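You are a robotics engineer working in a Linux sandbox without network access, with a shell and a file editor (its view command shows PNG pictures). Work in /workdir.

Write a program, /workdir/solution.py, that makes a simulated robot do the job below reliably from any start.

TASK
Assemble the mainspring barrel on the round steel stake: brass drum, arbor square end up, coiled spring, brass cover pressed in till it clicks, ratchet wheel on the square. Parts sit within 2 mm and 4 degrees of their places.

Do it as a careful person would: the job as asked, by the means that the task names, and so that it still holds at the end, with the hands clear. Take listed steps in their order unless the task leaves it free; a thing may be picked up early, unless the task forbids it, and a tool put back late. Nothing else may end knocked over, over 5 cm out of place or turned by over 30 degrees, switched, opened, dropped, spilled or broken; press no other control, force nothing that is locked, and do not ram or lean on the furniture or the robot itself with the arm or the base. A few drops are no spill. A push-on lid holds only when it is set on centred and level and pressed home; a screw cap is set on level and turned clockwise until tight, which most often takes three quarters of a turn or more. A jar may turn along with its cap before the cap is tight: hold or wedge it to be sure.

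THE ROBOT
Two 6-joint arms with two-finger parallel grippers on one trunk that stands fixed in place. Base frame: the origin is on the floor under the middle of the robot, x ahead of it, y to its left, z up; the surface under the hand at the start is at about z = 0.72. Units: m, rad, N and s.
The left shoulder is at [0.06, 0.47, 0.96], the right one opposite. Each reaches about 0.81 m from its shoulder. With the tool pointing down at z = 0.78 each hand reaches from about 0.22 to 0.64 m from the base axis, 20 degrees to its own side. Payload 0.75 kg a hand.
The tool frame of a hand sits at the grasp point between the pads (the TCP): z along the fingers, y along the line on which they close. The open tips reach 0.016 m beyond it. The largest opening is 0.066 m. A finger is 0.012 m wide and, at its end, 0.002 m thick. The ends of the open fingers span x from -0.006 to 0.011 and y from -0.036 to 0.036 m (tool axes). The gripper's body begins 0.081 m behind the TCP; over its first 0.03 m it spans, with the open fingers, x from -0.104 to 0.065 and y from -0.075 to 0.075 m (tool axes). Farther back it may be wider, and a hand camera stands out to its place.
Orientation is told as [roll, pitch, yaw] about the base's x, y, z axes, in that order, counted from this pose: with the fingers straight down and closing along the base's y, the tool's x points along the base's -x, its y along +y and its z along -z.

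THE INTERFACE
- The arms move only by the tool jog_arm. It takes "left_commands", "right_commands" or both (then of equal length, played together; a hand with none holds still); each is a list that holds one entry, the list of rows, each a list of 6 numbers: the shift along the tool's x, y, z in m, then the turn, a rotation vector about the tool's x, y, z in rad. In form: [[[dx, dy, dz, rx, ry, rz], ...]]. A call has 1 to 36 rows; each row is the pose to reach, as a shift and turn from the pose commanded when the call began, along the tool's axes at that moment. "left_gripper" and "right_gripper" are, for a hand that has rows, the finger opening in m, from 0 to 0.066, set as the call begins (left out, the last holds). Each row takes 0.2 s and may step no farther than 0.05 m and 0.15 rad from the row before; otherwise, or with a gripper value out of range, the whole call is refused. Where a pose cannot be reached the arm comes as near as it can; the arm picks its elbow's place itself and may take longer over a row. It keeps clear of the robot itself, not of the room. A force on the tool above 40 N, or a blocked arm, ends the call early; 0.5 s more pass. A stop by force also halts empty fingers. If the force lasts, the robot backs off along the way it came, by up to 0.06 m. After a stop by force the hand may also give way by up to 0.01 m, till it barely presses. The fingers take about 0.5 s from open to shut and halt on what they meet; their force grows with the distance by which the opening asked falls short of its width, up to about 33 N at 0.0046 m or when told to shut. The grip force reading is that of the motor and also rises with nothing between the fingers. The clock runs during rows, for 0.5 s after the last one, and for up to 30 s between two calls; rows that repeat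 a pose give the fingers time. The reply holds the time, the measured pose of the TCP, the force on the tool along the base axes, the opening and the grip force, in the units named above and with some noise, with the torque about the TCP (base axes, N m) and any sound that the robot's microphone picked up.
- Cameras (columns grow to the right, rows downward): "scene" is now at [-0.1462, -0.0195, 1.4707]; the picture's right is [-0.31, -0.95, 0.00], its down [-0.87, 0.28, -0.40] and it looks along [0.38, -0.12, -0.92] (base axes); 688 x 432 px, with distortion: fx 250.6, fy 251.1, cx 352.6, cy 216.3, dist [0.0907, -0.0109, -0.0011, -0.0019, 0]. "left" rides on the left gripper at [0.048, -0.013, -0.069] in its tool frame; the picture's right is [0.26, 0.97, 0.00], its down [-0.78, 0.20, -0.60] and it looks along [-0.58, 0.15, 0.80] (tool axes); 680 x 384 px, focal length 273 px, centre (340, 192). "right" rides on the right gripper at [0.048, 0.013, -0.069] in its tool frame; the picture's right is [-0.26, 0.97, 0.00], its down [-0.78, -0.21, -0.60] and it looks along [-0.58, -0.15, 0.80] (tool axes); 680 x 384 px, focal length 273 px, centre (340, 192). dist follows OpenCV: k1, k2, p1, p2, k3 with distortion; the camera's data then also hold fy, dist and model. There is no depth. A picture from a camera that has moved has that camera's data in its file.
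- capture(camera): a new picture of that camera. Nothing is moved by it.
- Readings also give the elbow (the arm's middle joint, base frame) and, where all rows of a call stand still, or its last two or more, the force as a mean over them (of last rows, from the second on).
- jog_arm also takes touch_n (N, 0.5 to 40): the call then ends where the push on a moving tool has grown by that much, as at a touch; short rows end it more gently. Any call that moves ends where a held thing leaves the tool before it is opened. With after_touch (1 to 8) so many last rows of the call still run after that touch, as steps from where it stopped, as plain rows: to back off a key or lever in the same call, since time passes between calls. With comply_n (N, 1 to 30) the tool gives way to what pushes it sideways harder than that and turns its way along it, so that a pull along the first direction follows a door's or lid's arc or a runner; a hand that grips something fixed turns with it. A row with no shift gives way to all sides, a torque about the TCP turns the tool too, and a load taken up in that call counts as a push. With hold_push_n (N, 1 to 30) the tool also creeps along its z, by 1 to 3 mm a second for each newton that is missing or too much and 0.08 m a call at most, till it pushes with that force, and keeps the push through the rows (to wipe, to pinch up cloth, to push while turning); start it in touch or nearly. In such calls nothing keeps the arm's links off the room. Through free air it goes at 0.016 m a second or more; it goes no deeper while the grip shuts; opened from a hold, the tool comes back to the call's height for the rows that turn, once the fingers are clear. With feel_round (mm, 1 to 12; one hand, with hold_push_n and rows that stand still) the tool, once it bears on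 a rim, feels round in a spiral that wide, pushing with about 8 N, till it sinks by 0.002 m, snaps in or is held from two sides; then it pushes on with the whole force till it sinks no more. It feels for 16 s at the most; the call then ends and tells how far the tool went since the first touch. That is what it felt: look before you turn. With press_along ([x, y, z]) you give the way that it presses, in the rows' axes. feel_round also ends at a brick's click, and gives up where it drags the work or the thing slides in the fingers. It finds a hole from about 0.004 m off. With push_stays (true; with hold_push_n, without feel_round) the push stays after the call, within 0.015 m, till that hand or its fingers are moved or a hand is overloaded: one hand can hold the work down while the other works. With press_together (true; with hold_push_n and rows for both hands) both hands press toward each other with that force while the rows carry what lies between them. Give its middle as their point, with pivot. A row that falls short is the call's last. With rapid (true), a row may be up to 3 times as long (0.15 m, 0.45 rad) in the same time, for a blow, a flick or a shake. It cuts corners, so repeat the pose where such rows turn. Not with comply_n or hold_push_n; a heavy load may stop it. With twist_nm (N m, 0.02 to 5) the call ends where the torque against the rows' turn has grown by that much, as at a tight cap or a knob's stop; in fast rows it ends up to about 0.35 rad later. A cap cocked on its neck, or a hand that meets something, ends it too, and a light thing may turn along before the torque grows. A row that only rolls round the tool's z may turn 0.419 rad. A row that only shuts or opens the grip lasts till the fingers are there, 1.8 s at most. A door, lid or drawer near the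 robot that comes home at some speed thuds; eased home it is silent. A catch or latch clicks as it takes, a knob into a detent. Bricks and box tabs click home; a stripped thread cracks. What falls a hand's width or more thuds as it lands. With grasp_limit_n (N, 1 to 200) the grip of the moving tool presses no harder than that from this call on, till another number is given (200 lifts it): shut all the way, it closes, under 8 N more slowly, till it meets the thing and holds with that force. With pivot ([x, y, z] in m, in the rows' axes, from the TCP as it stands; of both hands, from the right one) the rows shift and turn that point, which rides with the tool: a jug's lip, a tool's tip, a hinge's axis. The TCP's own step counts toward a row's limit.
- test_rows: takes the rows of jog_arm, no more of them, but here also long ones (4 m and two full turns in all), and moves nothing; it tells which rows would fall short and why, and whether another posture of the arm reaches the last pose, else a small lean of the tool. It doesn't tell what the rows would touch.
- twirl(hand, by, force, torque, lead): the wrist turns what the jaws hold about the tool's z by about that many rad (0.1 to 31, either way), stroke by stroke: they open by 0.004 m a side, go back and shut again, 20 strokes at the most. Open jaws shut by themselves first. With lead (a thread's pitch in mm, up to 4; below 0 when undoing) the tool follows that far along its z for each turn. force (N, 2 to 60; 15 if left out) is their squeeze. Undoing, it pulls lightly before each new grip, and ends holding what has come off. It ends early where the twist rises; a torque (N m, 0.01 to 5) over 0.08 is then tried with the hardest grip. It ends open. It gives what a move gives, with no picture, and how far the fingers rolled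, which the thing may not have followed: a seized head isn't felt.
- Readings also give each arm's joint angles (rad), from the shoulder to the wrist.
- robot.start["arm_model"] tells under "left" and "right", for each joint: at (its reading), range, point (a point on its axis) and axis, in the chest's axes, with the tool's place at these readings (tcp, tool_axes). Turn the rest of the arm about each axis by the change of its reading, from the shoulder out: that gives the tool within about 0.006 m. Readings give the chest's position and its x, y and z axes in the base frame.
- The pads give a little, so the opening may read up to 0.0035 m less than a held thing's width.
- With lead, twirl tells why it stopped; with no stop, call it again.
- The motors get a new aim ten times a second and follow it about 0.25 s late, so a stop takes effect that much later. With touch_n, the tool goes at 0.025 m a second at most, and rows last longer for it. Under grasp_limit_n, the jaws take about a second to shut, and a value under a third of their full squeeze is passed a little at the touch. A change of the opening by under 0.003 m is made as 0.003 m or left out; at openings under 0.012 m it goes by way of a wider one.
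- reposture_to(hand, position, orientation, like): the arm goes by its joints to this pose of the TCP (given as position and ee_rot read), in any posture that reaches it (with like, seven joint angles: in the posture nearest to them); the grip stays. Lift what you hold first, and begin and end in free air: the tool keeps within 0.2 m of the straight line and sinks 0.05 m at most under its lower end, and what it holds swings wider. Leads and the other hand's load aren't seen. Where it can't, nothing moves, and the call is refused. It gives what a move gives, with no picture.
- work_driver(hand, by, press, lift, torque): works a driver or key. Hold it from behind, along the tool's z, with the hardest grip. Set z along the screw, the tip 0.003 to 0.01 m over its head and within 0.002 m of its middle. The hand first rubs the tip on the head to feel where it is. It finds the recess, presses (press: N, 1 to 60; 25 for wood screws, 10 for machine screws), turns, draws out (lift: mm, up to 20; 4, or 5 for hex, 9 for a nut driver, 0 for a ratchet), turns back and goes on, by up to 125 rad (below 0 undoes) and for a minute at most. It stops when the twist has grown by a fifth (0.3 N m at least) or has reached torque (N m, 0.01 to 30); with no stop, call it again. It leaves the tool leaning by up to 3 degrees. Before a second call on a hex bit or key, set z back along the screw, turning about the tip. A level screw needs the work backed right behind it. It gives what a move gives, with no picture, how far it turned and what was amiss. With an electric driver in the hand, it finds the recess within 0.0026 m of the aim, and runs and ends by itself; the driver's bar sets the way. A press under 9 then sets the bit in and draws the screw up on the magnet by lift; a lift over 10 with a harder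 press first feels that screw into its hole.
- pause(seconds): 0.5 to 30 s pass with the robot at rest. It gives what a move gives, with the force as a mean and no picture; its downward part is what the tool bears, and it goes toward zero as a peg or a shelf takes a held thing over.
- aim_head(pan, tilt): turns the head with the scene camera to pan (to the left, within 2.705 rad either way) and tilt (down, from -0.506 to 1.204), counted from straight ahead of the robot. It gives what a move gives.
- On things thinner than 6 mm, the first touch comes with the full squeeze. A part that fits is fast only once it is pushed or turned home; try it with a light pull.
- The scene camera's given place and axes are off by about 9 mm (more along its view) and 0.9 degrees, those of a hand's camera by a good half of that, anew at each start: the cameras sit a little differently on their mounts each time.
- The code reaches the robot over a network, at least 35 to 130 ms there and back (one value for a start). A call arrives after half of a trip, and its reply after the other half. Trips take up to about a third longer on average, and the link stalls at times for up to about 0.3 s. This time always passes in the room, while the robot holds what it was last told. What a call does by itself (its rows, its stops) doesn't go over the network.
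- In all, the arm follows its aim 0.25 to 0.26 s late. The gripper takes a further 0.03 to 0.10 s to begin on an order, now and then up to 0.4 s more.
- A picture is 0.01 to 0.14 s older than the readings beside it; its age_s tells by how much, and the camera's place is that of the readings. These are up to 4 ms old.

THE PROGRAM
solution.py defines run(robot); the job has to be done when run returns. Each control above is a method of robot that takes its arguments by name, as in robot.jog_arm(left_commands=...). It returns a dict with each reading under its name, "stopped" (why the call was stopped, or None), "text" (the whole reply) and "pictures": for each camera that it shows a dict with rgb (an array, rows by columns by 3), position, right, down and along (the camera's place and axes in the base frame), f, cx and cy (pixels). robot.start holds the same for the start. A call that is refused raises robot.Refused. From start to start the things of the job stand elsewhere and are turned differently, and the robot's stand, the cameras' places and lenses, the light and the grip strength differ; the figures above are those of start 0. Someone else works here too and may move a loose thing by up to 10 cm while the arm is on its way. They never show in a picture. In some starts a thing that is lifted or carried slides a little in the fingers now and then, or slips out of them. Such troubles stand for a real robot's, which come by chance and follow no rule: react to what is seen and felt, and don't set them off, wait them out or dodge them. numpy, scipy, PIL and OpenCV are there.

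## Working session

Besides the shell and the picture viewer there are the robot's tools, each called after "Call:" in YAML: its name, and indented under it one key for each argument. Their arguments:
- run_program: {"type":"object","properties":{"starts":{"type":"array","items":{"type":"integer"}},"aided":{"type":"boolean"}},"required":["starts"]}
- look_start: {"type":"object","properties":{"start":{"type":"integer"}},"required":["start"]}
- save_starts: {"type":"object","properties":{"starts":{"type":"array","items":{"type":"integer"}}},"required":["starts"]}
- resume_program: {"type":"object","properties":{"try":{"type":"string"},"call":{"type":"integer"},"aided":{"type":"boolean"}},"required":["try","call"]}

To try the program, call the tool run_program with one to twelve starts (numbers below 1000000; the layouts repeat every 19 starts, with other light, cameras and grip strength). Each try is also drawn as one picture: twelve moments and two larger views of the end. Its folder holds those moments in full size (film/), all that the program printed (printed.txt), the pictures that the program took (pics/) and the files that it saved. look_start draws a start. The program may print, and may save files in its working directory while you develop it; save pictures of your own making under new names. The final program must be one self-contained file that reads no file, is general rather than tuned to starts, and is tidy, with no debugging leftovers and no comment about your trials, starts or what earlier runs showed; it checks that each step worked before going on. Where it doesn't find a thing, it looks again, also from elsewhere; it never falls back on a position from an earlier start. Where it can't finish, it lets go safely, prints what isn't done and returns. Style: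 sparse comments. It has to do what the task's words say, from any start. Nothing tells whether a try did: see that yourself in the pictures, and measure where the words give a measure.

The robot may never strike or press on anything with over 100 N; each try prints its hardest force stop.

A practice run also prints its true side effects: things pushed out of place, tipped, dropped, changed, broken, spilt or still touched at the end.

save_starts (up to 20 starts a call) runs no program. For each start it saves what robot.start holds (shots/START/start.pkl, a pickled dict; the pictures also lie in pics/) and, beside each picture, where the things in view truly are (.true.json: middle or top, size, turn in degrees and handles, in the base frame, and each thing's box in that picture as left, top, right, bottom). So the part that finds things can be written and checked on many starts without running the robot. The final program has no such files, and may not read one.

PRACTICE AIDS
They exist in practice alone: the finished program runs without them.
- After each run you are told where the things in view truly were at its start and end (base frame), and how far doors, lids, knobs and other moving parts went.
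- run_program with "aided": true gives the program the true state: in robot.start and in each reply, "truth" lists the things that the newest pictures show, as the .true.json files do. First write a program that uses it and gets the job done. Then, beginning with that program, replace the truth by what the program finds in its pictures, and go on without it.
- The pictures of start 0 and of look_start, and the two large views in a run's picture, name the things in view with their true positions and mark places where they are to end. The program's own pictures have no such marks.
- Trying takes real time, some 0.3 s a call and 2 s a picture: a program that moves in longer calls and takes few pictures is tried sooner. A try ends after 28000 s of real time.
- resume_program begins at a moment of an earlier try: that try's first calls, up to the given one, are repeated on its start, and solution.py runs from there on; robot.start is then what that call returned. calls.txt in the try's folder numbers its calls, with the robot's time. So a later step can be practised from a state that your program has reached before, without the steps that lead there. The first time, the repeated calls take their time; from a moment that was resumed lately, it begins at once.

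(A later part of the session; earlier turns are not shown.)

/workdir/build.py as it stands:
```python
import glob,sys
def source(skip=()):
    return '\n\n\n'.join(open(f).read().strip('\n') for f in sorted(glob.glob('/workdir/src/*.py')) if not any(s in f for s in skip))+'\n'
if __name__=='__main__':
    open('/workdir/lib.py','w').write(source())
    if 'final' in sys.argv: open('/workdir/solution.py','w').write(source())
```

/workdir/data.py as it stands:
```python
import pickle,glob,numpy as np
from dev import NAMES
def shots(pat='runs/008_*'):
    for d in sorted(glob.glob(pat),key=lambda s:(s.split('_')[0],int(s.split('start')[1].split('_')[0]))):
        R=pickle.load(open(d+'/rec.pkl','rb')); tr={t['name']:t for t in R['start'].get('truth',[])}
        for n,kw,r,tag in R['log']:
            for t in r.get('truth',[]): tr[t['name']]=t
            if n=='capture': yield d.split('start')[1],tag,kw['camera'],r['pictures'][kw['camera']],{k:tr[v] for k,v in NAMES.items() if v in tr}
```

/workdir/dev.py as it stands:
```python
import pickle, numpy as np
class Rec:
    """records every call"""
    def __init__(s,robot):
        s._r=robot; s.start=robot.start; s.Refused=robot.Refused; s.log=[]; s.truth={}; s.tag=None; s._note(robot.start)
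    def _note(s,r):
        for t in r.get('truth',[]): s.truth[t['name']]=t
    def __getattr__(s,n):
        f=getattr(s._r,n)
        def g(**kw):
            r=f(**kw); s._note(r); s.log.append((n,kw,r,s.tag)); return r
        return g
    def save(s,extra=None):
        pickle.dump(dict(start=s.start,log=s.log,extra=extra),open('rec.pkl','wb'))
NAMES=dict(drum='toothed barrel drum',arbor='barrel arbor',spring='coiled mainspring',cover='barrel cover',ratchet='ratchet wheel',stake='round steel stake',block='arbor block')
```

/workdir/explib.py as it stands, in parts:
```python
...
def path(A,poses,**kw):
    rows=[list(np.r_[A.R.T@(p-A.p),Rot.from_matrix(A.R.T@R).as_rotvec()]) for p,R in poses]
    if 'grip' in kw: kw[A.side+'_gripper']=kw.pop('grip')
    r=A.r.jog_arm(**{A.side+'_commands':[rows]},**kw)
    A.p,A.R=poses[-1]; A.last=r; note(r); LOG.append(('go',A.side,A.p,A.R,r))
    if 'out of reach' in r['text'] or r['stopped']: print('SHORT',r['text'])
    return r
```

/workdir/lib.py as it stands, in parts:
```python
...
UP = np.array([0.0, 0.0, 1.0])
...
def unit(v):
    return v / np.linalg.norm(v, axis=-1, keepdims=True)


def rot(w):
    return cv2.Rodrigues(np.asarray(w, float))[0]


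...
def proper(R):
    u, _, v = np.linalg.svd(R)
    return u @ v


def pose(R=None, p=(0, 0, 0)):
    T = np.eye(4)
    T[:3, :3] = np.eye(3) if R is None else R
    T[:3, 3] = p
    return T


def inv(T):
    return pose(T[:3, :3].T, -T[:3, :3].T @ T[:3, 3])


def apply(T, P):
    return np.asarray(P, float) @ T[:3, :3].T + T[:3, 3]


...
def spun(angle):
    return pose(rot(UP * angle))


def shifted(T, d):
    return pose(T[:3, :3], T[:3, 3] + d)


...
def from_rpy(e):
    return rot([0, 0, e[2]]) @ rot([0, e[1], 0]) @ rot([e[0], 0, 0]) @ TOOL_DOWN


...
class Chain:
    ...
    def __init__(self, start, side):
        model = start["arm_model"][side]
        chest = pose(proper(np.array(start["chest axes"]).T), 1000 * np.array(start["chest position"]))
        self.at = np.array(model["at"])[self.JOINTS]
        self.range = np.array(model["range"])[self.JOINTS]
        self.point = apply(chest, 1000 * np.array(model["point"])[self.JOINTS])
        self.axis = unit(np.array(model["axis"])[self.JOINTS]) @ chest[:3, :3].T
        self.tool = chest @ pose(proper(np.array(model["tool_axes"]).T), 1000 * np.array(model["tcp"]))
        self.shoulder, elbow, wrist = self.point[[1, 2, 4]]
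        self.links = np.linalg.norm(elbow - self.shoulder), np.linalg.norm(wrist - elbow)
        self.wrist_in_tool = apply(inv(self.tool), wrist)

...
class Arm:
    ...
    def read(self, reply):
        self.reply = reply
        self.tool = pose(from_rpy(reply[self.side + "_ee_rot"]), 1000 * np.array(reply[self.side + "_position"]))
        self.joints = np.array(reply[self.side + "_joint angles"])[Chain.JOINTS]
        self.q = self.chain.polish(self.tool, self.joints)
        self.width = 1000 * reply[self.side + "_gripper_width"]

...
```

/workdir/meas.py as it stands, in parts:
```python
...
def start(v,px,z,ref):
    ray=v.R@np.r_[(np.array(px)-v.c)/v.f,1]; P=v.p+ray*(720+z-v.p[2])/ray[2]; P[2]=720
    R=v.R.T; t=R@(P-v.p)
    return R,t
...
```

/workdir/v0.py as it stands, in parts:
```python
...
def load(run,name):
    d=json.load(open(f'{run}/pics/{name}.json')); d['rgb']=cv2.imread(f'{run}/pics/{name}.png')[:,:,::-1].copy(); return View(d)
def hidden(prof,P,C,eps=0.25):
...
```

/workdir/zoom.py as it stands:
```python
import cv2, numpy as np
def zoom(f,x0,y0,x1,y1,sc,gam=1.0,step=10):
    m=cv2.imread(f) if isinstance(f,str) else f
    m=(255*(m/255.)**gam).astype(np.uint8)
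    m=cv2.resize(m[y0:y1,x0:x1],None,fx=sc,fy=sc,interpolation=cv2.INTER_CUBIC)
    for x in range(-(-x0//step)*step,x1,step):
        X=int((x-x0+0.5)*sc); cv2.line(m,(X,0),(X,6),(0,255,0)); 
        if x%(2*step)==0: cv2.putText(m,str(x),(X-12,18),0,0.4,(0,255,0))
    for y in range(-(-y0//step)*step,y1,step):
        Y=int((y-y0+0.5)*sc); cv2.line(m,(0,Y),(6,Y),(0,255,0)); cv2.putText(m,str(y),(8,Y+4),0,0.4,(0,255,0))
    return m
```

View /workdir/tmp/m.png

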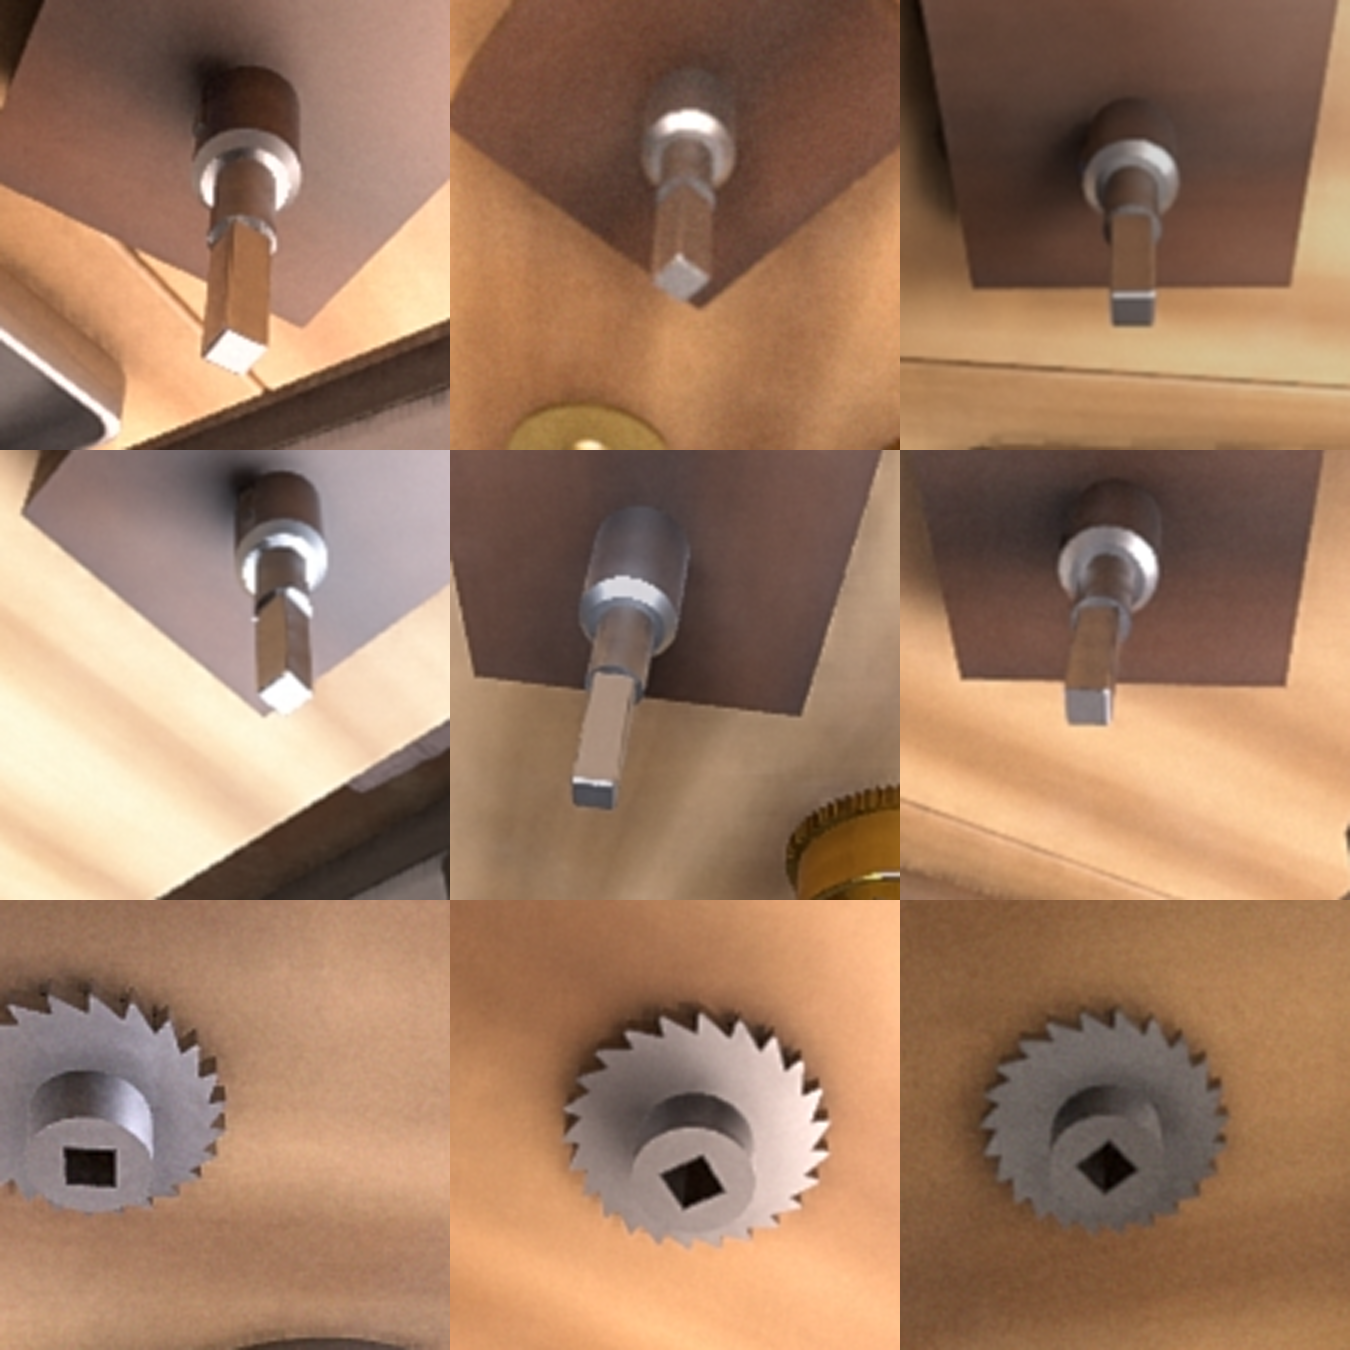

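```bash
cd /workdir; python3 - <<'E'
import cv2,numpy as np
from zoom import zoom
p='runs/004_start0/pics/'
ims=[zoom(p+f'{n:03d}_left.png',150,90,510,290,2,0.55) for n in (76,64,69,71)]
cv2.imwrite('tmp/m.png',np.vstack([np.hstack(ims[:2]),np.hstack(ims[2:])]))
E
ls runs/004_start0/film; ls runs/008_start1/film
```

```text
00_0s.png
01_6s.png
02_11s.png
03_18s.png
04_30s.png
05_36s.png
06_49s.png
07_55s.png
08_67s.png
09_72s.png
10_83s.png
11_88s.png
00_0s.png
01_8s.png
02_9s.png
03_25s.png
04_31s.png
05_36s.png
06_42s.png
07_49s.png
08_55s.png
09_67s.png
10_76s.png
11_76s.png
```

View /workdir/tmp/m.png

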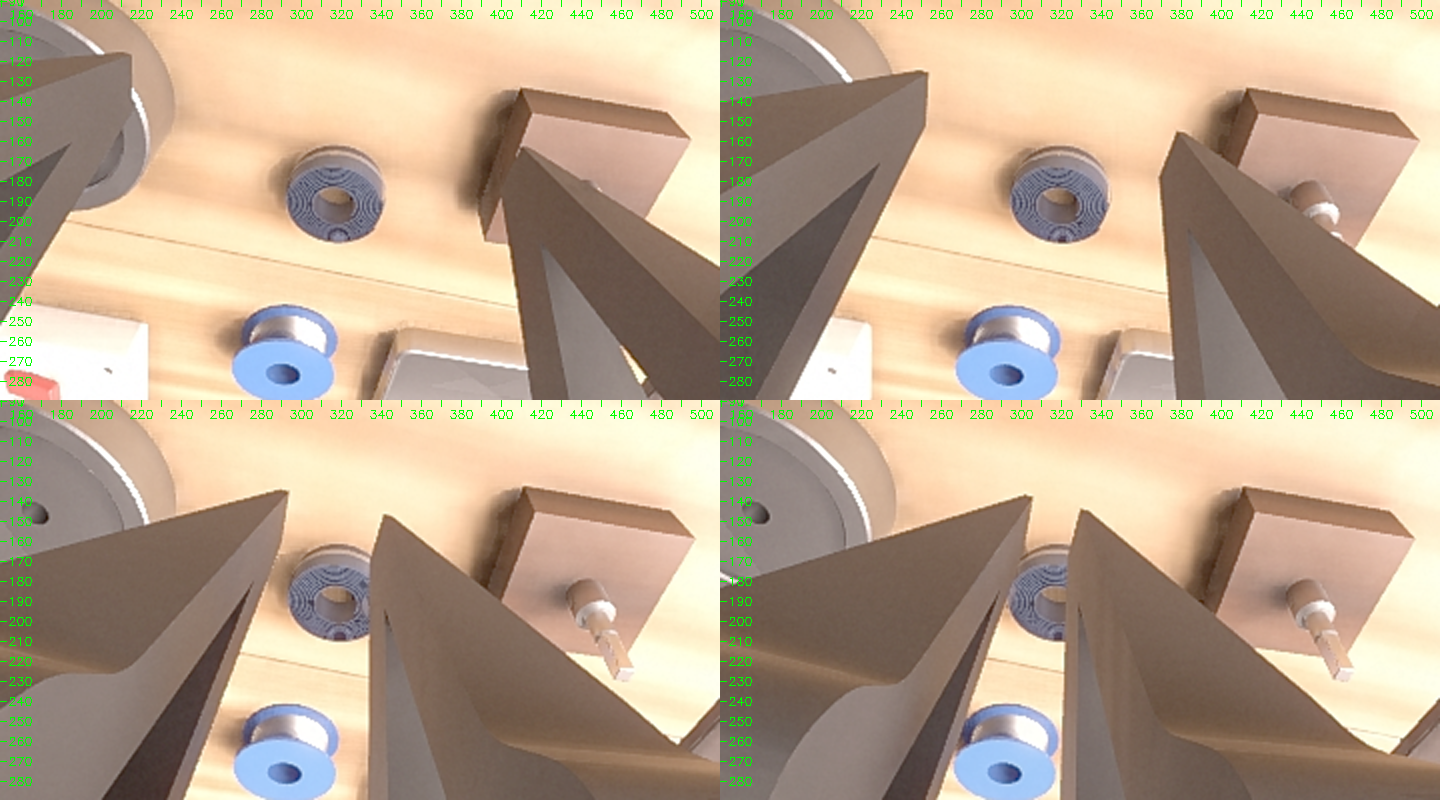

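View /workdir/runs/008_start1/film.png

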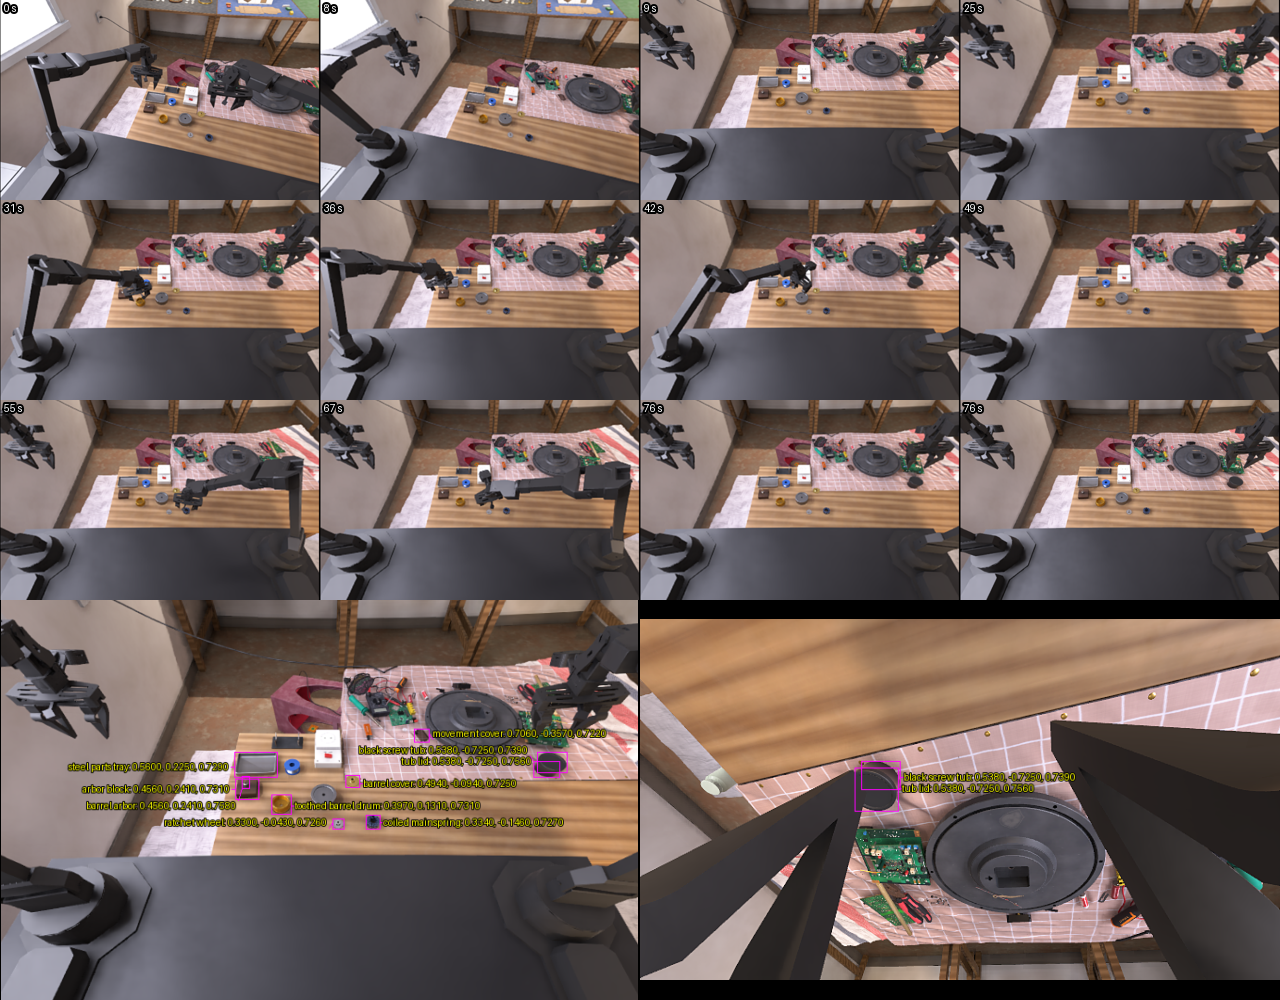

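```bash
cd /workdir; cat > src/b1_shape.py <<'E'
def square(half, z):
    return np.array([[half, half, z], [-half, half, z], [-half, -half, z], [half, -half, z]], float)


def circle(r, z, n=32):
    a = np.arange(n) * 2 * np.pi / n
    return np.c_[r * np.cos(a), r * np.sin(a), np.full(n, z)]


def loop(P):
    return list(zip(P, np.roll(P, -1, axis=0)))


def box_edges(half, z0, z1):
    return loop(square(half, z0)) + loop(square(half, z1)) + list(zip(square(half, z0), square(half, z1)))


class Shape:
    """The edges that a thing shows, and the bodies that hide them. It stands on z = 0."""

    def __init__(self, rings=(), walls=(), lines=(), profiles=(), boxes=()):
        self.rings = np.reshape(rings, (-1, 2)).astype(float)
        self.walls = np.reshape(walls, (-1, 3)).astype(float)
        self.lines = np.reshape(lines, (-1, 2, 3)).astype(float)
        self.boxes = np.reshape(boxes, (-1, 3)).astype(float)
        self.faces = np.reshape([f for p in profiles for f in loop(np.array(p, float))], (-1, 2, 2))

    def __add__(self, other):
        both = Shape()
        for name in vars(both):
            setattr(both, name, np.concatenate([getattr(self, name), getattr(other, name)]))
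        return both

    def raised(self, z):
        new = self + Shape()
        new.rings[:, 1] += z
        new.walls[:, 1:] += z
        new.lines[..., 2] += z
        new.boxes[:, 1:] += z
        new.faces[..., 1] += z
        return new

    def unseen(self):
        new = Shape()
        new.faces, new.boxes = self.faces, self.boxes
        return new

    def corners(self):
        return np.vstack([circle(r, z) for r, z in self.rings] + [self.lines.reshape(-1, 3)])

    def hides(self, P, eye, skin=0.3):
        D = unit(eye - P) + 1e-9
        (r0, z0), (r1, z1) = self.faces.transpose(1, 2, 0)[..., None]
        z1 = np.where(np.abs(z1 - z0) < 1e-3, z0 + 1e-3, z1)
        slope = (r1 - r0) / (z1 - z0)
        r = r0 + slope * (P[:, 2] - z0)
        a = (D[:, :2] ** 2).sum(1) - (slope * D[:, 2]) ** 2
        b = (P[:, :2] * D[:, :2]).sum(1) - r * slope * D[:, 2]
        root = b * b - a * ((P[:, :2] ** 2).sum(1) - r * r)
        out = np.zeros(len(P), bool)
        for sign in (-1, 1):
            s = (sign * np.sqrt(np.abs(root)) - b) / a
            part = (P[:, 2] + s * D[:, 2] - z0) / (z1 - z0)
            out |= ((root > 0) & (s > skin) & (part > 0) & (part < 1)).any(0)
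        for half, low, high in self.boxes:
            s = (np.array([[-half, -half, low], [half, half, high]])[:, None] - P) / D
            out |= s.max(0).min(1) > np.maximum(s.min(0).max(1), 0) + skin
        return out

    def edges(self, eye, step):
        """Points on the edges that show from the eye, with the edges' directions."""
        points, ways = [], []
        for r, z in self.rings:
            P = circle(r, z, int(max(8, 2 * np.pi * r / step)))
            points.append(P)
            ways.append(P[:, [1, 0, 2]] * [-1 / r, 1 / r, 0])
        lines = list(self.lines)
        far = np.hypot(eye[0], eye[1])
        for r, z0, z1 in self.walls[self.walls[:, 0] < far]:
            for a in np.arctan2(eye[1], eye[0]) + np.array([-1, 1]) * np.arccos(r / far):
                lines.append([np.array([(r + 0.01) * np.cos(a), (r + 0.01) * np.sin(a), z]) for z in (z0, z1)])
        for a, b in lines:
            n = int(np.linalg.norm(np.cross(b - a, unit(eye - a))) / step + 0.3)
            points.append(a + np.outer((np.arange(n) + 0.5) / max(n, 1), b - a))
            ways.append(np.tile(unit(b - a), (n, 1)))
        points, ways = np.vstack(points), np.vstack(ways)
        shown = ~self.hides(points, eye)
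        return points[shown], ways[shown]
E
cat > src/b3_view.py <<'E'
COLOUR_AXES = np.array([[0.33, 0.34, 0.33], [0.9, -0.9, 0.0], [0.4, 0.4, -0.8]], np.float32)


def sample(image, uv):
    uv = np.asarray(uv, np.float32).reshape(len(uv), -1, 2)
    return cv2.remap(image, uv, None, cv2.INTER_LINEAR, borderMode=cv2.BORDER_CONSTANT)


def slopes(image):
    return [cv2.Scharr(image, cv2.CV_32F, dx, 1 - dx, scale=1 / 32) for dx in (1, 0)]


class View:
    """A picture in which shapes are looked for. Poses are in the camera's frame."""

    def __init__(self, picture):
        self.rgb = picture["rgb"].astype(np.float32)
        self.K = np.array([[picture["f"], 0, picture["cx"] - 0.5], [0, picture["f"], picture["cy"] - 0.5], [0, 0, 1]])
        self.f = picture["f"]
        self.levels = [cv2.GaussianBlur(self.rgb, (0, 0), 0.55) @ COLOUR_AXES.T]
        for _ in range(2):
            self.levels.append(cv2.pyrDown(self.levels[-1]))
        self.gx, self.gy = slopes(self.levels[0])
        self.free = np.zeros(self.rgb.shape[:2], np.uint8)
        self.free[3:-3, 3:-3] = 1

    def project(self, P):
        return P[..., :2] / np.maximum(P[..., 2:], 1.0) * self.f + self.K[:2, 2]

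    def hull(self, P):
        out = np.zeros_like(self.free)
        uv = np.clip(self.project(P), -3000, 3000)
        return cv2.fillConvexPoly(out, cv2.convexHull(np.round(uv).astype(np.int32)), 1)

    def without(self, mask, margin=2):
        new = copy.copy(self)
        new.free = self.free & (1 - cv2.dilate(mask, np.ones((2 * margin + 1,) * 2, np.uint8)))
        return new

    def outline(self, shape, T, gap=2.0):
        """The shape's edge points that are in plain view, and the share of all that they make up."""
        depth = apply(T, shape.corners().mean(0))[2]
        P, ways = shape.edges(inv(T)[:3, 3], gap * max(depth, 30) / self.f)
        free = sample(self.free, self.project(apply(T, P))).ravel() > 0
        return P[free], ways[free], free.mean()

    def crossings(self, T, P, ways, reach):
        """For each edge point: its place and normal in the picture, and the picture's edges along that normal."""
        X = apply(T, P)
        uv = self.project(X)
        t = unit(self.project(X + 0.1 * ways @ T[:3, :3].T) - uv + 1e-9)
        n = t[:, ::-1] * [-1, 1]
        s = np.arange(-np.ceil(reach) - 1, np.ceil(reach) + 1.01, 0.5)
        at = uv[:, None] + s[:, None] * n[:, None]
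        gx, gy = (sum(sample(g, at + k * t[:, None]) for k in (-1, 0, 1)) / 3 for g in (self.gx, self.gy))
        across, along = (np.linalg.norm(gx * d[:, None, :1] + gy * d[:, None, 1:], axis=2) for d in (n, t))
        before, peak, after = across[:, :-4], across[:, 2:-2], across[:, 4:]
        crest = (peak >= across[:, 1:-3]) & (peak > across[:, 3:-1])
        offset = s[2:-2] + np.clip(0.5 * (before - after) / np.minimum(before - 2 * peak + after, -1e-3), -0.6, 0.6)
        along = along[:, 2:-2]
        strength = crest * np.maximum(peak ** 2 - 3 * along ** 2, 0) / (peak ** 2 + along ** 2 + 25)
        return X, n, offset, strength

    def score(self, shape, T):
        P, ways, share = self.outline(shape, T)
        if len(P) < 12:
            return 0.0
        _, _, offset, strength = self.crossings(T, P, ways, 1)
        return float((strength * np.exp(-0.5 * (offset / 0.6) ** 2)).max(1).mean() * min(1, 0.5 + share))

    def fit(self, shape, T, prior, spreads=(2.0, 1.4, 1.0, 0.7, 0.5, 0.4)):
        """Moves the shape till its edges lie on the picture's."""
        for i, spread in enumerate(spreads):
            if i % 3 == 0:
                P, ways, _ = self.outline(shape, T)
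            if len(P) < 12:
                break
            X, n, offset, strength = self.crossings(T, P, ways, 2.2 * spread)
            pull = np.c_[n, -(n * X[:, :2]).sum(1) / X[:, 2]] * (self.f / X[:, 2:]) @ T[:3, :3]
            J = np.c_[pull, np.cross(P - prior.pivot, pull)]
            error, stiffness = prior.pull(T)
            x = np.zeros(6)
            for _ in range(3):
                w = strength * np.exp(-0.5 * ((offset - (J @ x)[:, None]) / spread) ** 2)
                w /= (w.sum(1, keepdims=True) + 0.15) * max(1.0, spread) ** 2
                x = np.linalg.solve(J.T * w.sum(1) @ J + stiffness, J.T @ (w * offset).sum(1) - stiffness @ error)
            T = T @ prior.step(x)
        return T

    def candidates(self, shape, T, reach, depth_error, spins=(0.0,), count=4):
        """The likeliest poses of the shape on the plane of T, within reach of it."""
        corners = shape.corners()
        middle = corners[:, 2].mean()
        grain = np.hypot(corners[:, 0], corners[:, 1]).max() / 20
        height = inv(T)[2, 3] - middle
        tile = min(2 * reach, 0.25 * height)
        steps = int(np.ceil(reach / tile - 0.5))
        scales = 1 + 0.05 * np.arange(-round(30 * depth_error / height), round(30 * depth_error / height) + 1)
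        found = []
        for x, y in tile * (np.mgrid[-steps:steps + 1, -steps:steps + 1].reshape(2, -1).T):
            if np.hypot(x, y) < reach + 0.7 * tile:
                found += self.search_tile(shape, T @ pose(p=(x, y, 0)), middle, tile, grain, scales, spins)
        best = []
        for _, C in sorted(found, key=lambda f: -f[0]):
            spot = self.project(apply(C, UP * middle))
            if len(best) < count and all(np.linalg.norm(spot - s) > 3 * grain * self.f / C[2, 3] for s, _ in best):
                best.append((spot, C))
        return [C for _, C in best]

    def search_tile(self, shape, T, middle, tile, grain, scales, spins):
        eye, centre = inv(T)[:3, 3], apply(T, UP * middle)
        spot = self.project(centre)
        margin = 0.5 * tile * self.f / max(centre[2], 1)
        if centre[2] < 30 or np.any(spot < -margin) or np.any(spot > np.add(self.free.shape[::-1], margin)) \
                or np.hypot(eye[0], eye[1]) > 2.2 * (eye[2] - middle):
            return []
        templates = []
        for spin in spins:
            P, ways = (v @ spun(spin)[:3, :3].T for v in shape.edges(apply(spun(-spin), eye), 1.5 * grain))
            a, b = ((eye + (X - eye) * (middle - eye[2]) / (X[:, 2:] - eye[2]))[:, :2] for X in (P, P + 0.1 * ways))
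            twice = 2 * np.arctan2(*(b - a).T[::-1])
            templates += [(spin, s, a * s / grain, -np.cos(twice), -np.sin(twice)) for s in scales]
        shift = int(tile / grain / 2) + 2
        half = int(max(np.abs(t[2]).max() for t in templates)) + 2
        size = 2 * (half + shift) + 1
        plane = np.array([[grain, 0, -grain * (half + shift)], [0, grain, -grain * (half + shift)], [0, 0, 1]])
        H = self.K @ np.c_[T[:3, :2], centre] @ plane
        level = int(np.clip(np.log2(grain * self.f / centre[2]) + 0.5, 0, 2))
        flags = cv2.INTER_LINEAR | cv2.WARP_INVERSE_MAP
        top = cv2.warpPerspective(self.levels[level], np.diag([0.5 ** level, 0.5 ** level, 1]) @ H, (size, size), flags=flags)
        free = cv2.erode(cv2.warpPerspective(self.free, H, (size, size), flags=flags), np.ones((3, 3), np.uint8))
        if free.mean() < 0.15:
            return []
        gx, gy = slopes(cv2.GaussianBlur(top, (0, 0), 0.5))
        xx, yy, xy = (gx * gx).sum(2), (gy * gy).sum(2), (gx * gy).sum(2)
        plus, cross = (free * m / (xx + yy + 36) for m in (xx - yy, 2 * xy))
        found = []
        for spin, s, uv, cos, sin in templates:
            u, v = np.round(uv + half).astype(int).T
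            response = 0
            for field, weights in ((plus, cos), (cross, sin)):
                kernel = np.zeros((2 * half + 1,) * 2, np.float32)
                np.add.at(kernel, (v, u), weights / len(u))
                response = response + cv2.matchTemplate(field, kernel, cv2.TM_CCORR)
            _, value, _, at = cv2.minMaxLoc(response)
            C = T @ pose(p=np.r_[(np.array(at) - shift) * grain, 0]) @ spun(spin)
            found.append((value, shifted(C, apply(C, UP * middle) * (1 / s - 1))))
        return found


class Prior:
    """A pose as expected, and by how much it may be off: across, along its z, in tilt and in spin."""

    def __init__(self, T, across, along, tilt, spin=1e-4, height=0.0):
        self.T, self.pivot = T, UP * height
        self.stiffness = np.diag(1 / np.array([across, across, along, tilt, tilt, spin]) ** 2)

    def step(self, x):
        R = rot(x[3:])
        return pose(R, x[:3] + self.pivot - R @ self.pivot)

    def pull(self, T):
        shift = (apply(T, self.pivot) - apply(self.T, self.pivot)) @ T[:3, :3]
        axis = self.T[:3, 2] @ T[:3, :3]
        return np.r_[shift, axis[1], -axis[0], 0], self.stiffness
E
sed -i 's/^import cv2$/import copy\n\nimport cv2/' src/a_base.py; python3 build.py
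cat > viz.py <<'E'
import cv2,numpy as np,json
from lib import *
def loadpic(run,name):
    d=json.load(open(f'{run}/pics/{name}.json')); d['rgb']=cv2.imread(f'{run}/pics/{name}.png')[:,:,::-1].copy(); return d
def campose(p): return pose(proper(np.c_[p['right'],p['down'],p['along']]),1000*np.array(p['position']))
def draw(v,items,size=330,text='',box=None,gap=3.0):
    uv=[v.project(apply(T,v.outline(s,T,gap)[0])) for s,T in items]
    if box is None:
        a=np.vstack([v.project(apply(T,s.corners())) for s,T in items]); c=(a.min(0)+a.max(0))/2; h=np.ptp(a,axis=0).max()/2+6
    else: c=np.array(box[:2],float); h=box[2]
    sc=size/2/h
    m=cv2.warpAffine(np.ascontiguousarray(v.rgb[:,:,::-1]).astype(np.uint8),np.array([[sc,0,size/2-sc*c[0]],[0,sc,size/2-sc*c[1]]]),(size,size),flags=cv2.INTER_CUBIC)
    for U,col in zip(uv,[(0,255,0),(255,0,255),(255,255,0),(0,0,255)]*3):
        for p in ((U-c)*sc+size/2): cv2.circle(m,(int(p[0]*16),int(p[1]*16)),11,col,-1,cv2.LINE_AA,4)
    cv2.putText(m,text,(3,13),0,0.42,(0,0,0),3); cv2.putText(m,text,(3,13),0,0.42,(255,255,255),1)
    return m
def sheet(ims,cols,out='/workdir/tmp/m.png'):
    ims=list(ims)
    while len(ims)%cols: ims.append(np.zeros_like(ims[0]))
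    cv2.imwrite(out,np.vstack([np.hstack(ims[i:i+cols]) for i in range(0,len(ims),cols)]))
E
python3 - <<'E'
import sys,pickle; sys.path.insert(0,'/workdir')
from viz import *
np.set_printoptions(precision=3,suppress=True,linewidth=160)
for i in (0,1,2):
  s=pickle.load(open(f'/workdir/shots/{i}/start.pkl','rb'))
  for side in ('left','right'):
    T=pose(from_rpy(s[side+'_ee_rot']),1000*np.array(s[side+'_position'])); M=inv(T)@campose(s['pictures'][side]); print(side,M[:3,3],M[:3,2],s[side+'_gripper_width'])
print(open('/workdir/runs/004_start0/calls.txt').read().split('\n')[58:78])
E
```

```text
left [ 48.284 -13.197 -69.235] [-0.576  0.154  0.803] 0.066
right [ 49.162  11.634 -69.49 ] [-0.577 -0.152  0.803] 0.066
left [ 47.369 -12.27  -69.343] [-0.577  0.153  0.802] 0.0661
right [ 46.999  13.606 -69.577] [-0.576 -0.154  0.802] 0.0661
left [ 46.967 -13.016 -69.186] [-0.578  0.153  0.802] 0.0659
right [ 46.666  11.585 -69.311] [-0.578 -0.154  0.801] 0.0659
['59 70.2 s jog_arm', '60 70.3 s capture', '61 72.1 s jog_arm', '62 72.1 s capture', '63 74.5 s jog_arm', '64 74.6 s capture', '65 77.3 s jog_arm', '66 79.3 s jog_arm', '67 81.0 s jog_arm', '68 81.1 s capture', '69 83.0 s jog_arm', '70 83.1 s capture', '71 85.9 s jog_arm', '72 85.9 s capture', '73 88.0 s jog_arm', '']
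```

```bash
cd /workdir; cat > dims.py <<'E'
# generic bundle: shared dimensions, a pose per group of views
from viz import *
def bundle(make,d0,free,groups,sig=None,spreads=(2,2,1.5,1.2,1,.8,.6,.5,.4,.4,.4),quiet=False):
    """groups: list of [T, prior, [(view,arg),...]]; make(d,arg)->Shape"""
    d=dict(d0); sig=sig or {}
    for sp in spreads:
        nd=len(free); H=np.diag([1/sig.get(k,2.0)**2 for k in free]); g=H@np.array([d0[k]-d[k] for k in free]); back=[]; res=[]
        for G in groups:
            T,prior,vs=G; e,S=prior.pull(T); A=np.zeros((nd+6,nd+6)); b=np.zeros(nd+6); A[nd:,nd:]=S; b[nd:]=-S@e
            for v,arg in vs:
                sh=make(d,arg); P,W,_=v.outline(sh,T)
                if len(P)<12: continue
                X,n,off,st=v.crossings(T,P,W,2.2*sp)
                pull=np.c_[n,-(n*X[:,:2]).sum(1)/X[:,2]]*(v.f/X[:,2:])@T[:3,:3]
                cols=[]
                eye=inv(T)[:3,3]
                for k in free:
                    d2=dict(d); h=sig.get(k,2.0)*0.002; d2[k]+=h
                    cols.append((pull*moved(sh,make(d2,arg),P,W,eye)).sum(1)/h)
                J=np.c_[np.array(cols).reshape(nd,len(P)).T,pull,np.cross(P-prior.pivot,pull)]
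                w=st*np.exp(-.5*(off/sp)**2); w/=(w.sum(1,keepdims=True)+.15)
                A+=J.T*w.sum(1)@J; b+=J.T@(w*off).sum(1); k=w.sum(1)>.5; res+=list(((w*off).sum(1)/(w.sum(1)+1e-9))[k])
            Ai=np.linalg.inv(A[nd:,nd:]); H=H+A[:nd,:nd]-A[:nd,nd:]@Ai@A[nd:,:nd]; g=g+b[:nd]-A[:nd,nd:]@Ai@b[nd:]; back.append((Ai,A[nd:,:nd],b[nd:]))
        x=np.linalg.solve(H,g) if nd else np.zeros(0)
        for k,a in zip(free,x): d[k]+=a
        for G,(Ai,B,b) in zip(groups,back): G[0]=G[0]@G[1].step(Ai@(b-B@x))
    if not quiet: print({k:round(float(a),3) for k,a in d.items()},'rms',np.std(res).round(3),'n',len(res))
    return d
def moved(a,b,P,W,eye):
    out=np.zeros_like(P); done=np.zeros(len(P),bool); r=np.hypot(P[:,0],P[:,1])+1e-9; rad=np.c_[P[:,:2]/r[:,None],0*r]
    for (r0,z0),(r1,z1) in zip(a.rings,b.rings):
        k=~done&(abs(r-r0)<1e-6)&(abs(P[:,2]-z0)<1e-6); out[k]=rad[k]*(r1-r0)+UP*(z1-z0); done|=k
    for (r0,_,_),(r1,_,_) in zip(a.walls,b.walls):
        k=~done&(abs(r-r0-0.01)<1e-6); out[k]=rad[k]*(r1-r0); done|=k
    for (p,q),(p2,q2) in zip(a.lines,b.lines):
        s=(P-p)@(q-p)/((q-p)@(q-p)); k=~done&(np.linalg.norm(p+s[:,None]*(q-p)-P,axis=1)<1e-6)&(s>=0)&(s<=1)
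        out[k]=(p2-p)+s[k,None]*((q2-p2)-(q-p)); done|=k
    return out
E
cat > tmp/fing.py <<'E'
import sys,pickle; sys.path.insert(0,'/workdir')
from dims import *
np.set_printoptions(precision=3,suppress=True,linewidth=160)
s=pickle.load(open('shots/0/start.pkl','rb'))
M=inv(pose(from_rpy(s['left_ee_rot']),1000*np.array(s['left_position'])))@campose(s['pictures']['left'])
T=inv(M)@pose(TOOL_DOWN)
pics=[(View(loadpic('runs/004_start0',f'{n:03d}_left')),w) for n,w in ((62,52),(64,42),(67,30),(69,16),(71,8),(76,66))]
v=pics[0][0]
# triangulate corners
from scipy.optimize import least_squares
obs={'LA':[(66,215,117),(42,253,125),(16,293,135)],'LB':[(66,215,146),(42,252,153)],'RA':[(66,411,163),(42,380,155),(16,341,147)],'RB':[(66,400,187),(42,369,178),(16,335,171)]}
for k,o in obs.items():
    sg=-1 if k[0]=='L' else 1
    r=least_squares(lambda P:np.concatenate([v.project(apply(T,P+[0,sg*w/2,0]))-[u,vv] for w,u,vv in o]),[0,0,-16.])
    print(k,r.x,r.fun)
E
python3 tmp/fing.py
```

```text
LA [ -6.672 -10.081 -14.887] [-0.035 -0.526  0.189  0.557 -0.157 -0.02 ]
LB [  2.486  -9.295 -12.613] [ 0.127 -0.571 -0.129  0.582]
RA [ -8.077  -9.656 -12.085] [ 0.597  0.148 -1.249  0.342  0.65  -0.476]
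RB [  2.588  -9.338 -13.242] [ 0.002 -1.229  0.293  0.945 -0.289  0.257]
```

```bash
cd /workdir; cat > tmp/fing.py <<'E'
import sys,pickle,time; sys.path.insert(0,'/workdir')
from dims import *
from data import shots
np.set_printoptions(precision=3,suppress=True,linewidth=160)
def make(d,w):
    L=[]
    for s in (-1,1):
        y=s*(w/2+d['y0'])
        A=np.array([d['xn'],y,d['zt']]); B=np.array([d['xf'],y,d['zt']+d['dz']]); O=A+[0,s*d['th'],0]
        u=np.array([d['a1'],s*d['b1'],1]); t=np.array([d['a3'],s*d['b3'],1])
        L+=[(O+u,O+u*22),(A+(B-A)*.1,B-(B-A)*.1),(B+t,B+t*22)]
    return Shape(lines=L)
d0=dict(y0=0,xn=-6,xf=6,zt=-16,dz=0,th=1.5,a1=-.2,b1=.35,a3=.2,b3=0)
s=pickle.load(open('shots/0/start.pkl','rb'))
def mount(s,side): return inv(pose(from_rpy(s[side+'_ee_rot']),1000*np.array(s[side+'_position'])))@campose(s['pictures'][side])
T0=inv(mount(s,'left'))@pose(TOOL_DOWN)
pics=[(View(loadpic('runs/004_start0',f'{n:03d}_left')),w) for n,w in ((62,52),(64,42),(67,30),(69,16),(71,8),(76,66))]
v=pics[0][0]
from scipy.optimize import least_squares
# corner points and points on the long edges, read from the zoom
pts=[(66,-1,0,(215,117)),(66,1,0,(411,163)),(42,-1,0,(253,125)),(42,1,0,(380,155)),(16,-1,0,(293,135)),(16,1,0,(341,147)),(66,-1,1,(215,146)),(66,1,1,(400,187)),(42,-1,1,(252,153)),(42,1,1,(369,178)),(16,1,1,(335,171))]
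lin=[(66,-1,0,(150,123)),(66,1,0,(510,222)),(42,-1,0,(150,139)),(42,1,0,(510,244)),(16,-1,0,(150,169)),(16,1,0,(460,248)),(66,-1,2,(150,251)),(66,1,2,(414,290)),(42,-1,2,(173,290)),(42,1,2,(378,290)),(16,-1,2,(238,290)),(16,1,2,(335,290))]
ks=['xn','xf','a1','b1','a3']
def f(x):
    d=dict(d0); d.update(zip(ks,x)); T=T0@pose(p=x[5:8]); r=[d['xn']+d['xf']]
    for w,sg,k,uv in pts: r+=list(v.project(apply(T,[d['xf' if k else 'xn'],sg*(w/2+(0 if k else .7)),-16]))-uv)
    for w,sg,k,uv in lin:
        a,b=v.project(apply(T,make(d,w).lines[3*(sg>0)+k])); t=unit(b-a); r.append(t[0]*(uv[1]-a[1])-t[1]*(uv[0]-a[0]))
    return np.array(r)
r=least_squares(f,[-6,6,-.2,.35,.2,0,-9,0]); print(r.x,r.fun.round(1))
d0.update(zip(ks,r.x)); T=T0@pose(p=r.x[5:8])
G=[[T,Prior(T,8,8,.01,.01,-16),pics]]
d=bundle(make,d0,['y0','xn','dz','th','a1','b1','a3','b3'],G,dict(a1=.1,b1=.1,a3=.1,b3=.02,y0=.5,dz=.3))
print((inv(T0)@G[0][0]))
sheet([draw(v,[(make(d,w),G[0][0])],450,str(w),box=(315,190,150)) for v,w in pics],3)
pickle.dump((d,G[0][0]),open('tmp/fing.pkl','wb'))
E
python3 tmp/fing.py
```

```text
[ -5.189   5.189  -0.232   0.367   0.062  -1.616 -10.096   1.513] [  0.   -2.8  -1.   -1.6  -0.2  -2.3   0.1  -2.6   0.2  -2.4  -0.4   0.4  -0.3  -0.3  -0.9  -3.5  -1.5  -1.3   0.1  -2.8   0.8  -2.9   0.2  -2.6  -1.8   0.8
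  -1.3   3.    5.   -8.6   6.8   9.3  -0.6  13.2 -10. ]
{'y0': 0.038, 'xn': -5.133, 'xf': 5.189, 'zt': -16.0, 'dz': -0.155, 'th': 1.232, 'a1': -0.207, 'b1': 0.434, 'a3': 0.301, 'b3': 0.083} rms 0.201 n 650
[[ 1.    -0.007  0.005 -2.175]
 [ 0.008  1.    -0.006 -9.58 ]
 [-0.005  0.006  1.     2.219]
 [ 0.     0.     0.     1.   ]]
```

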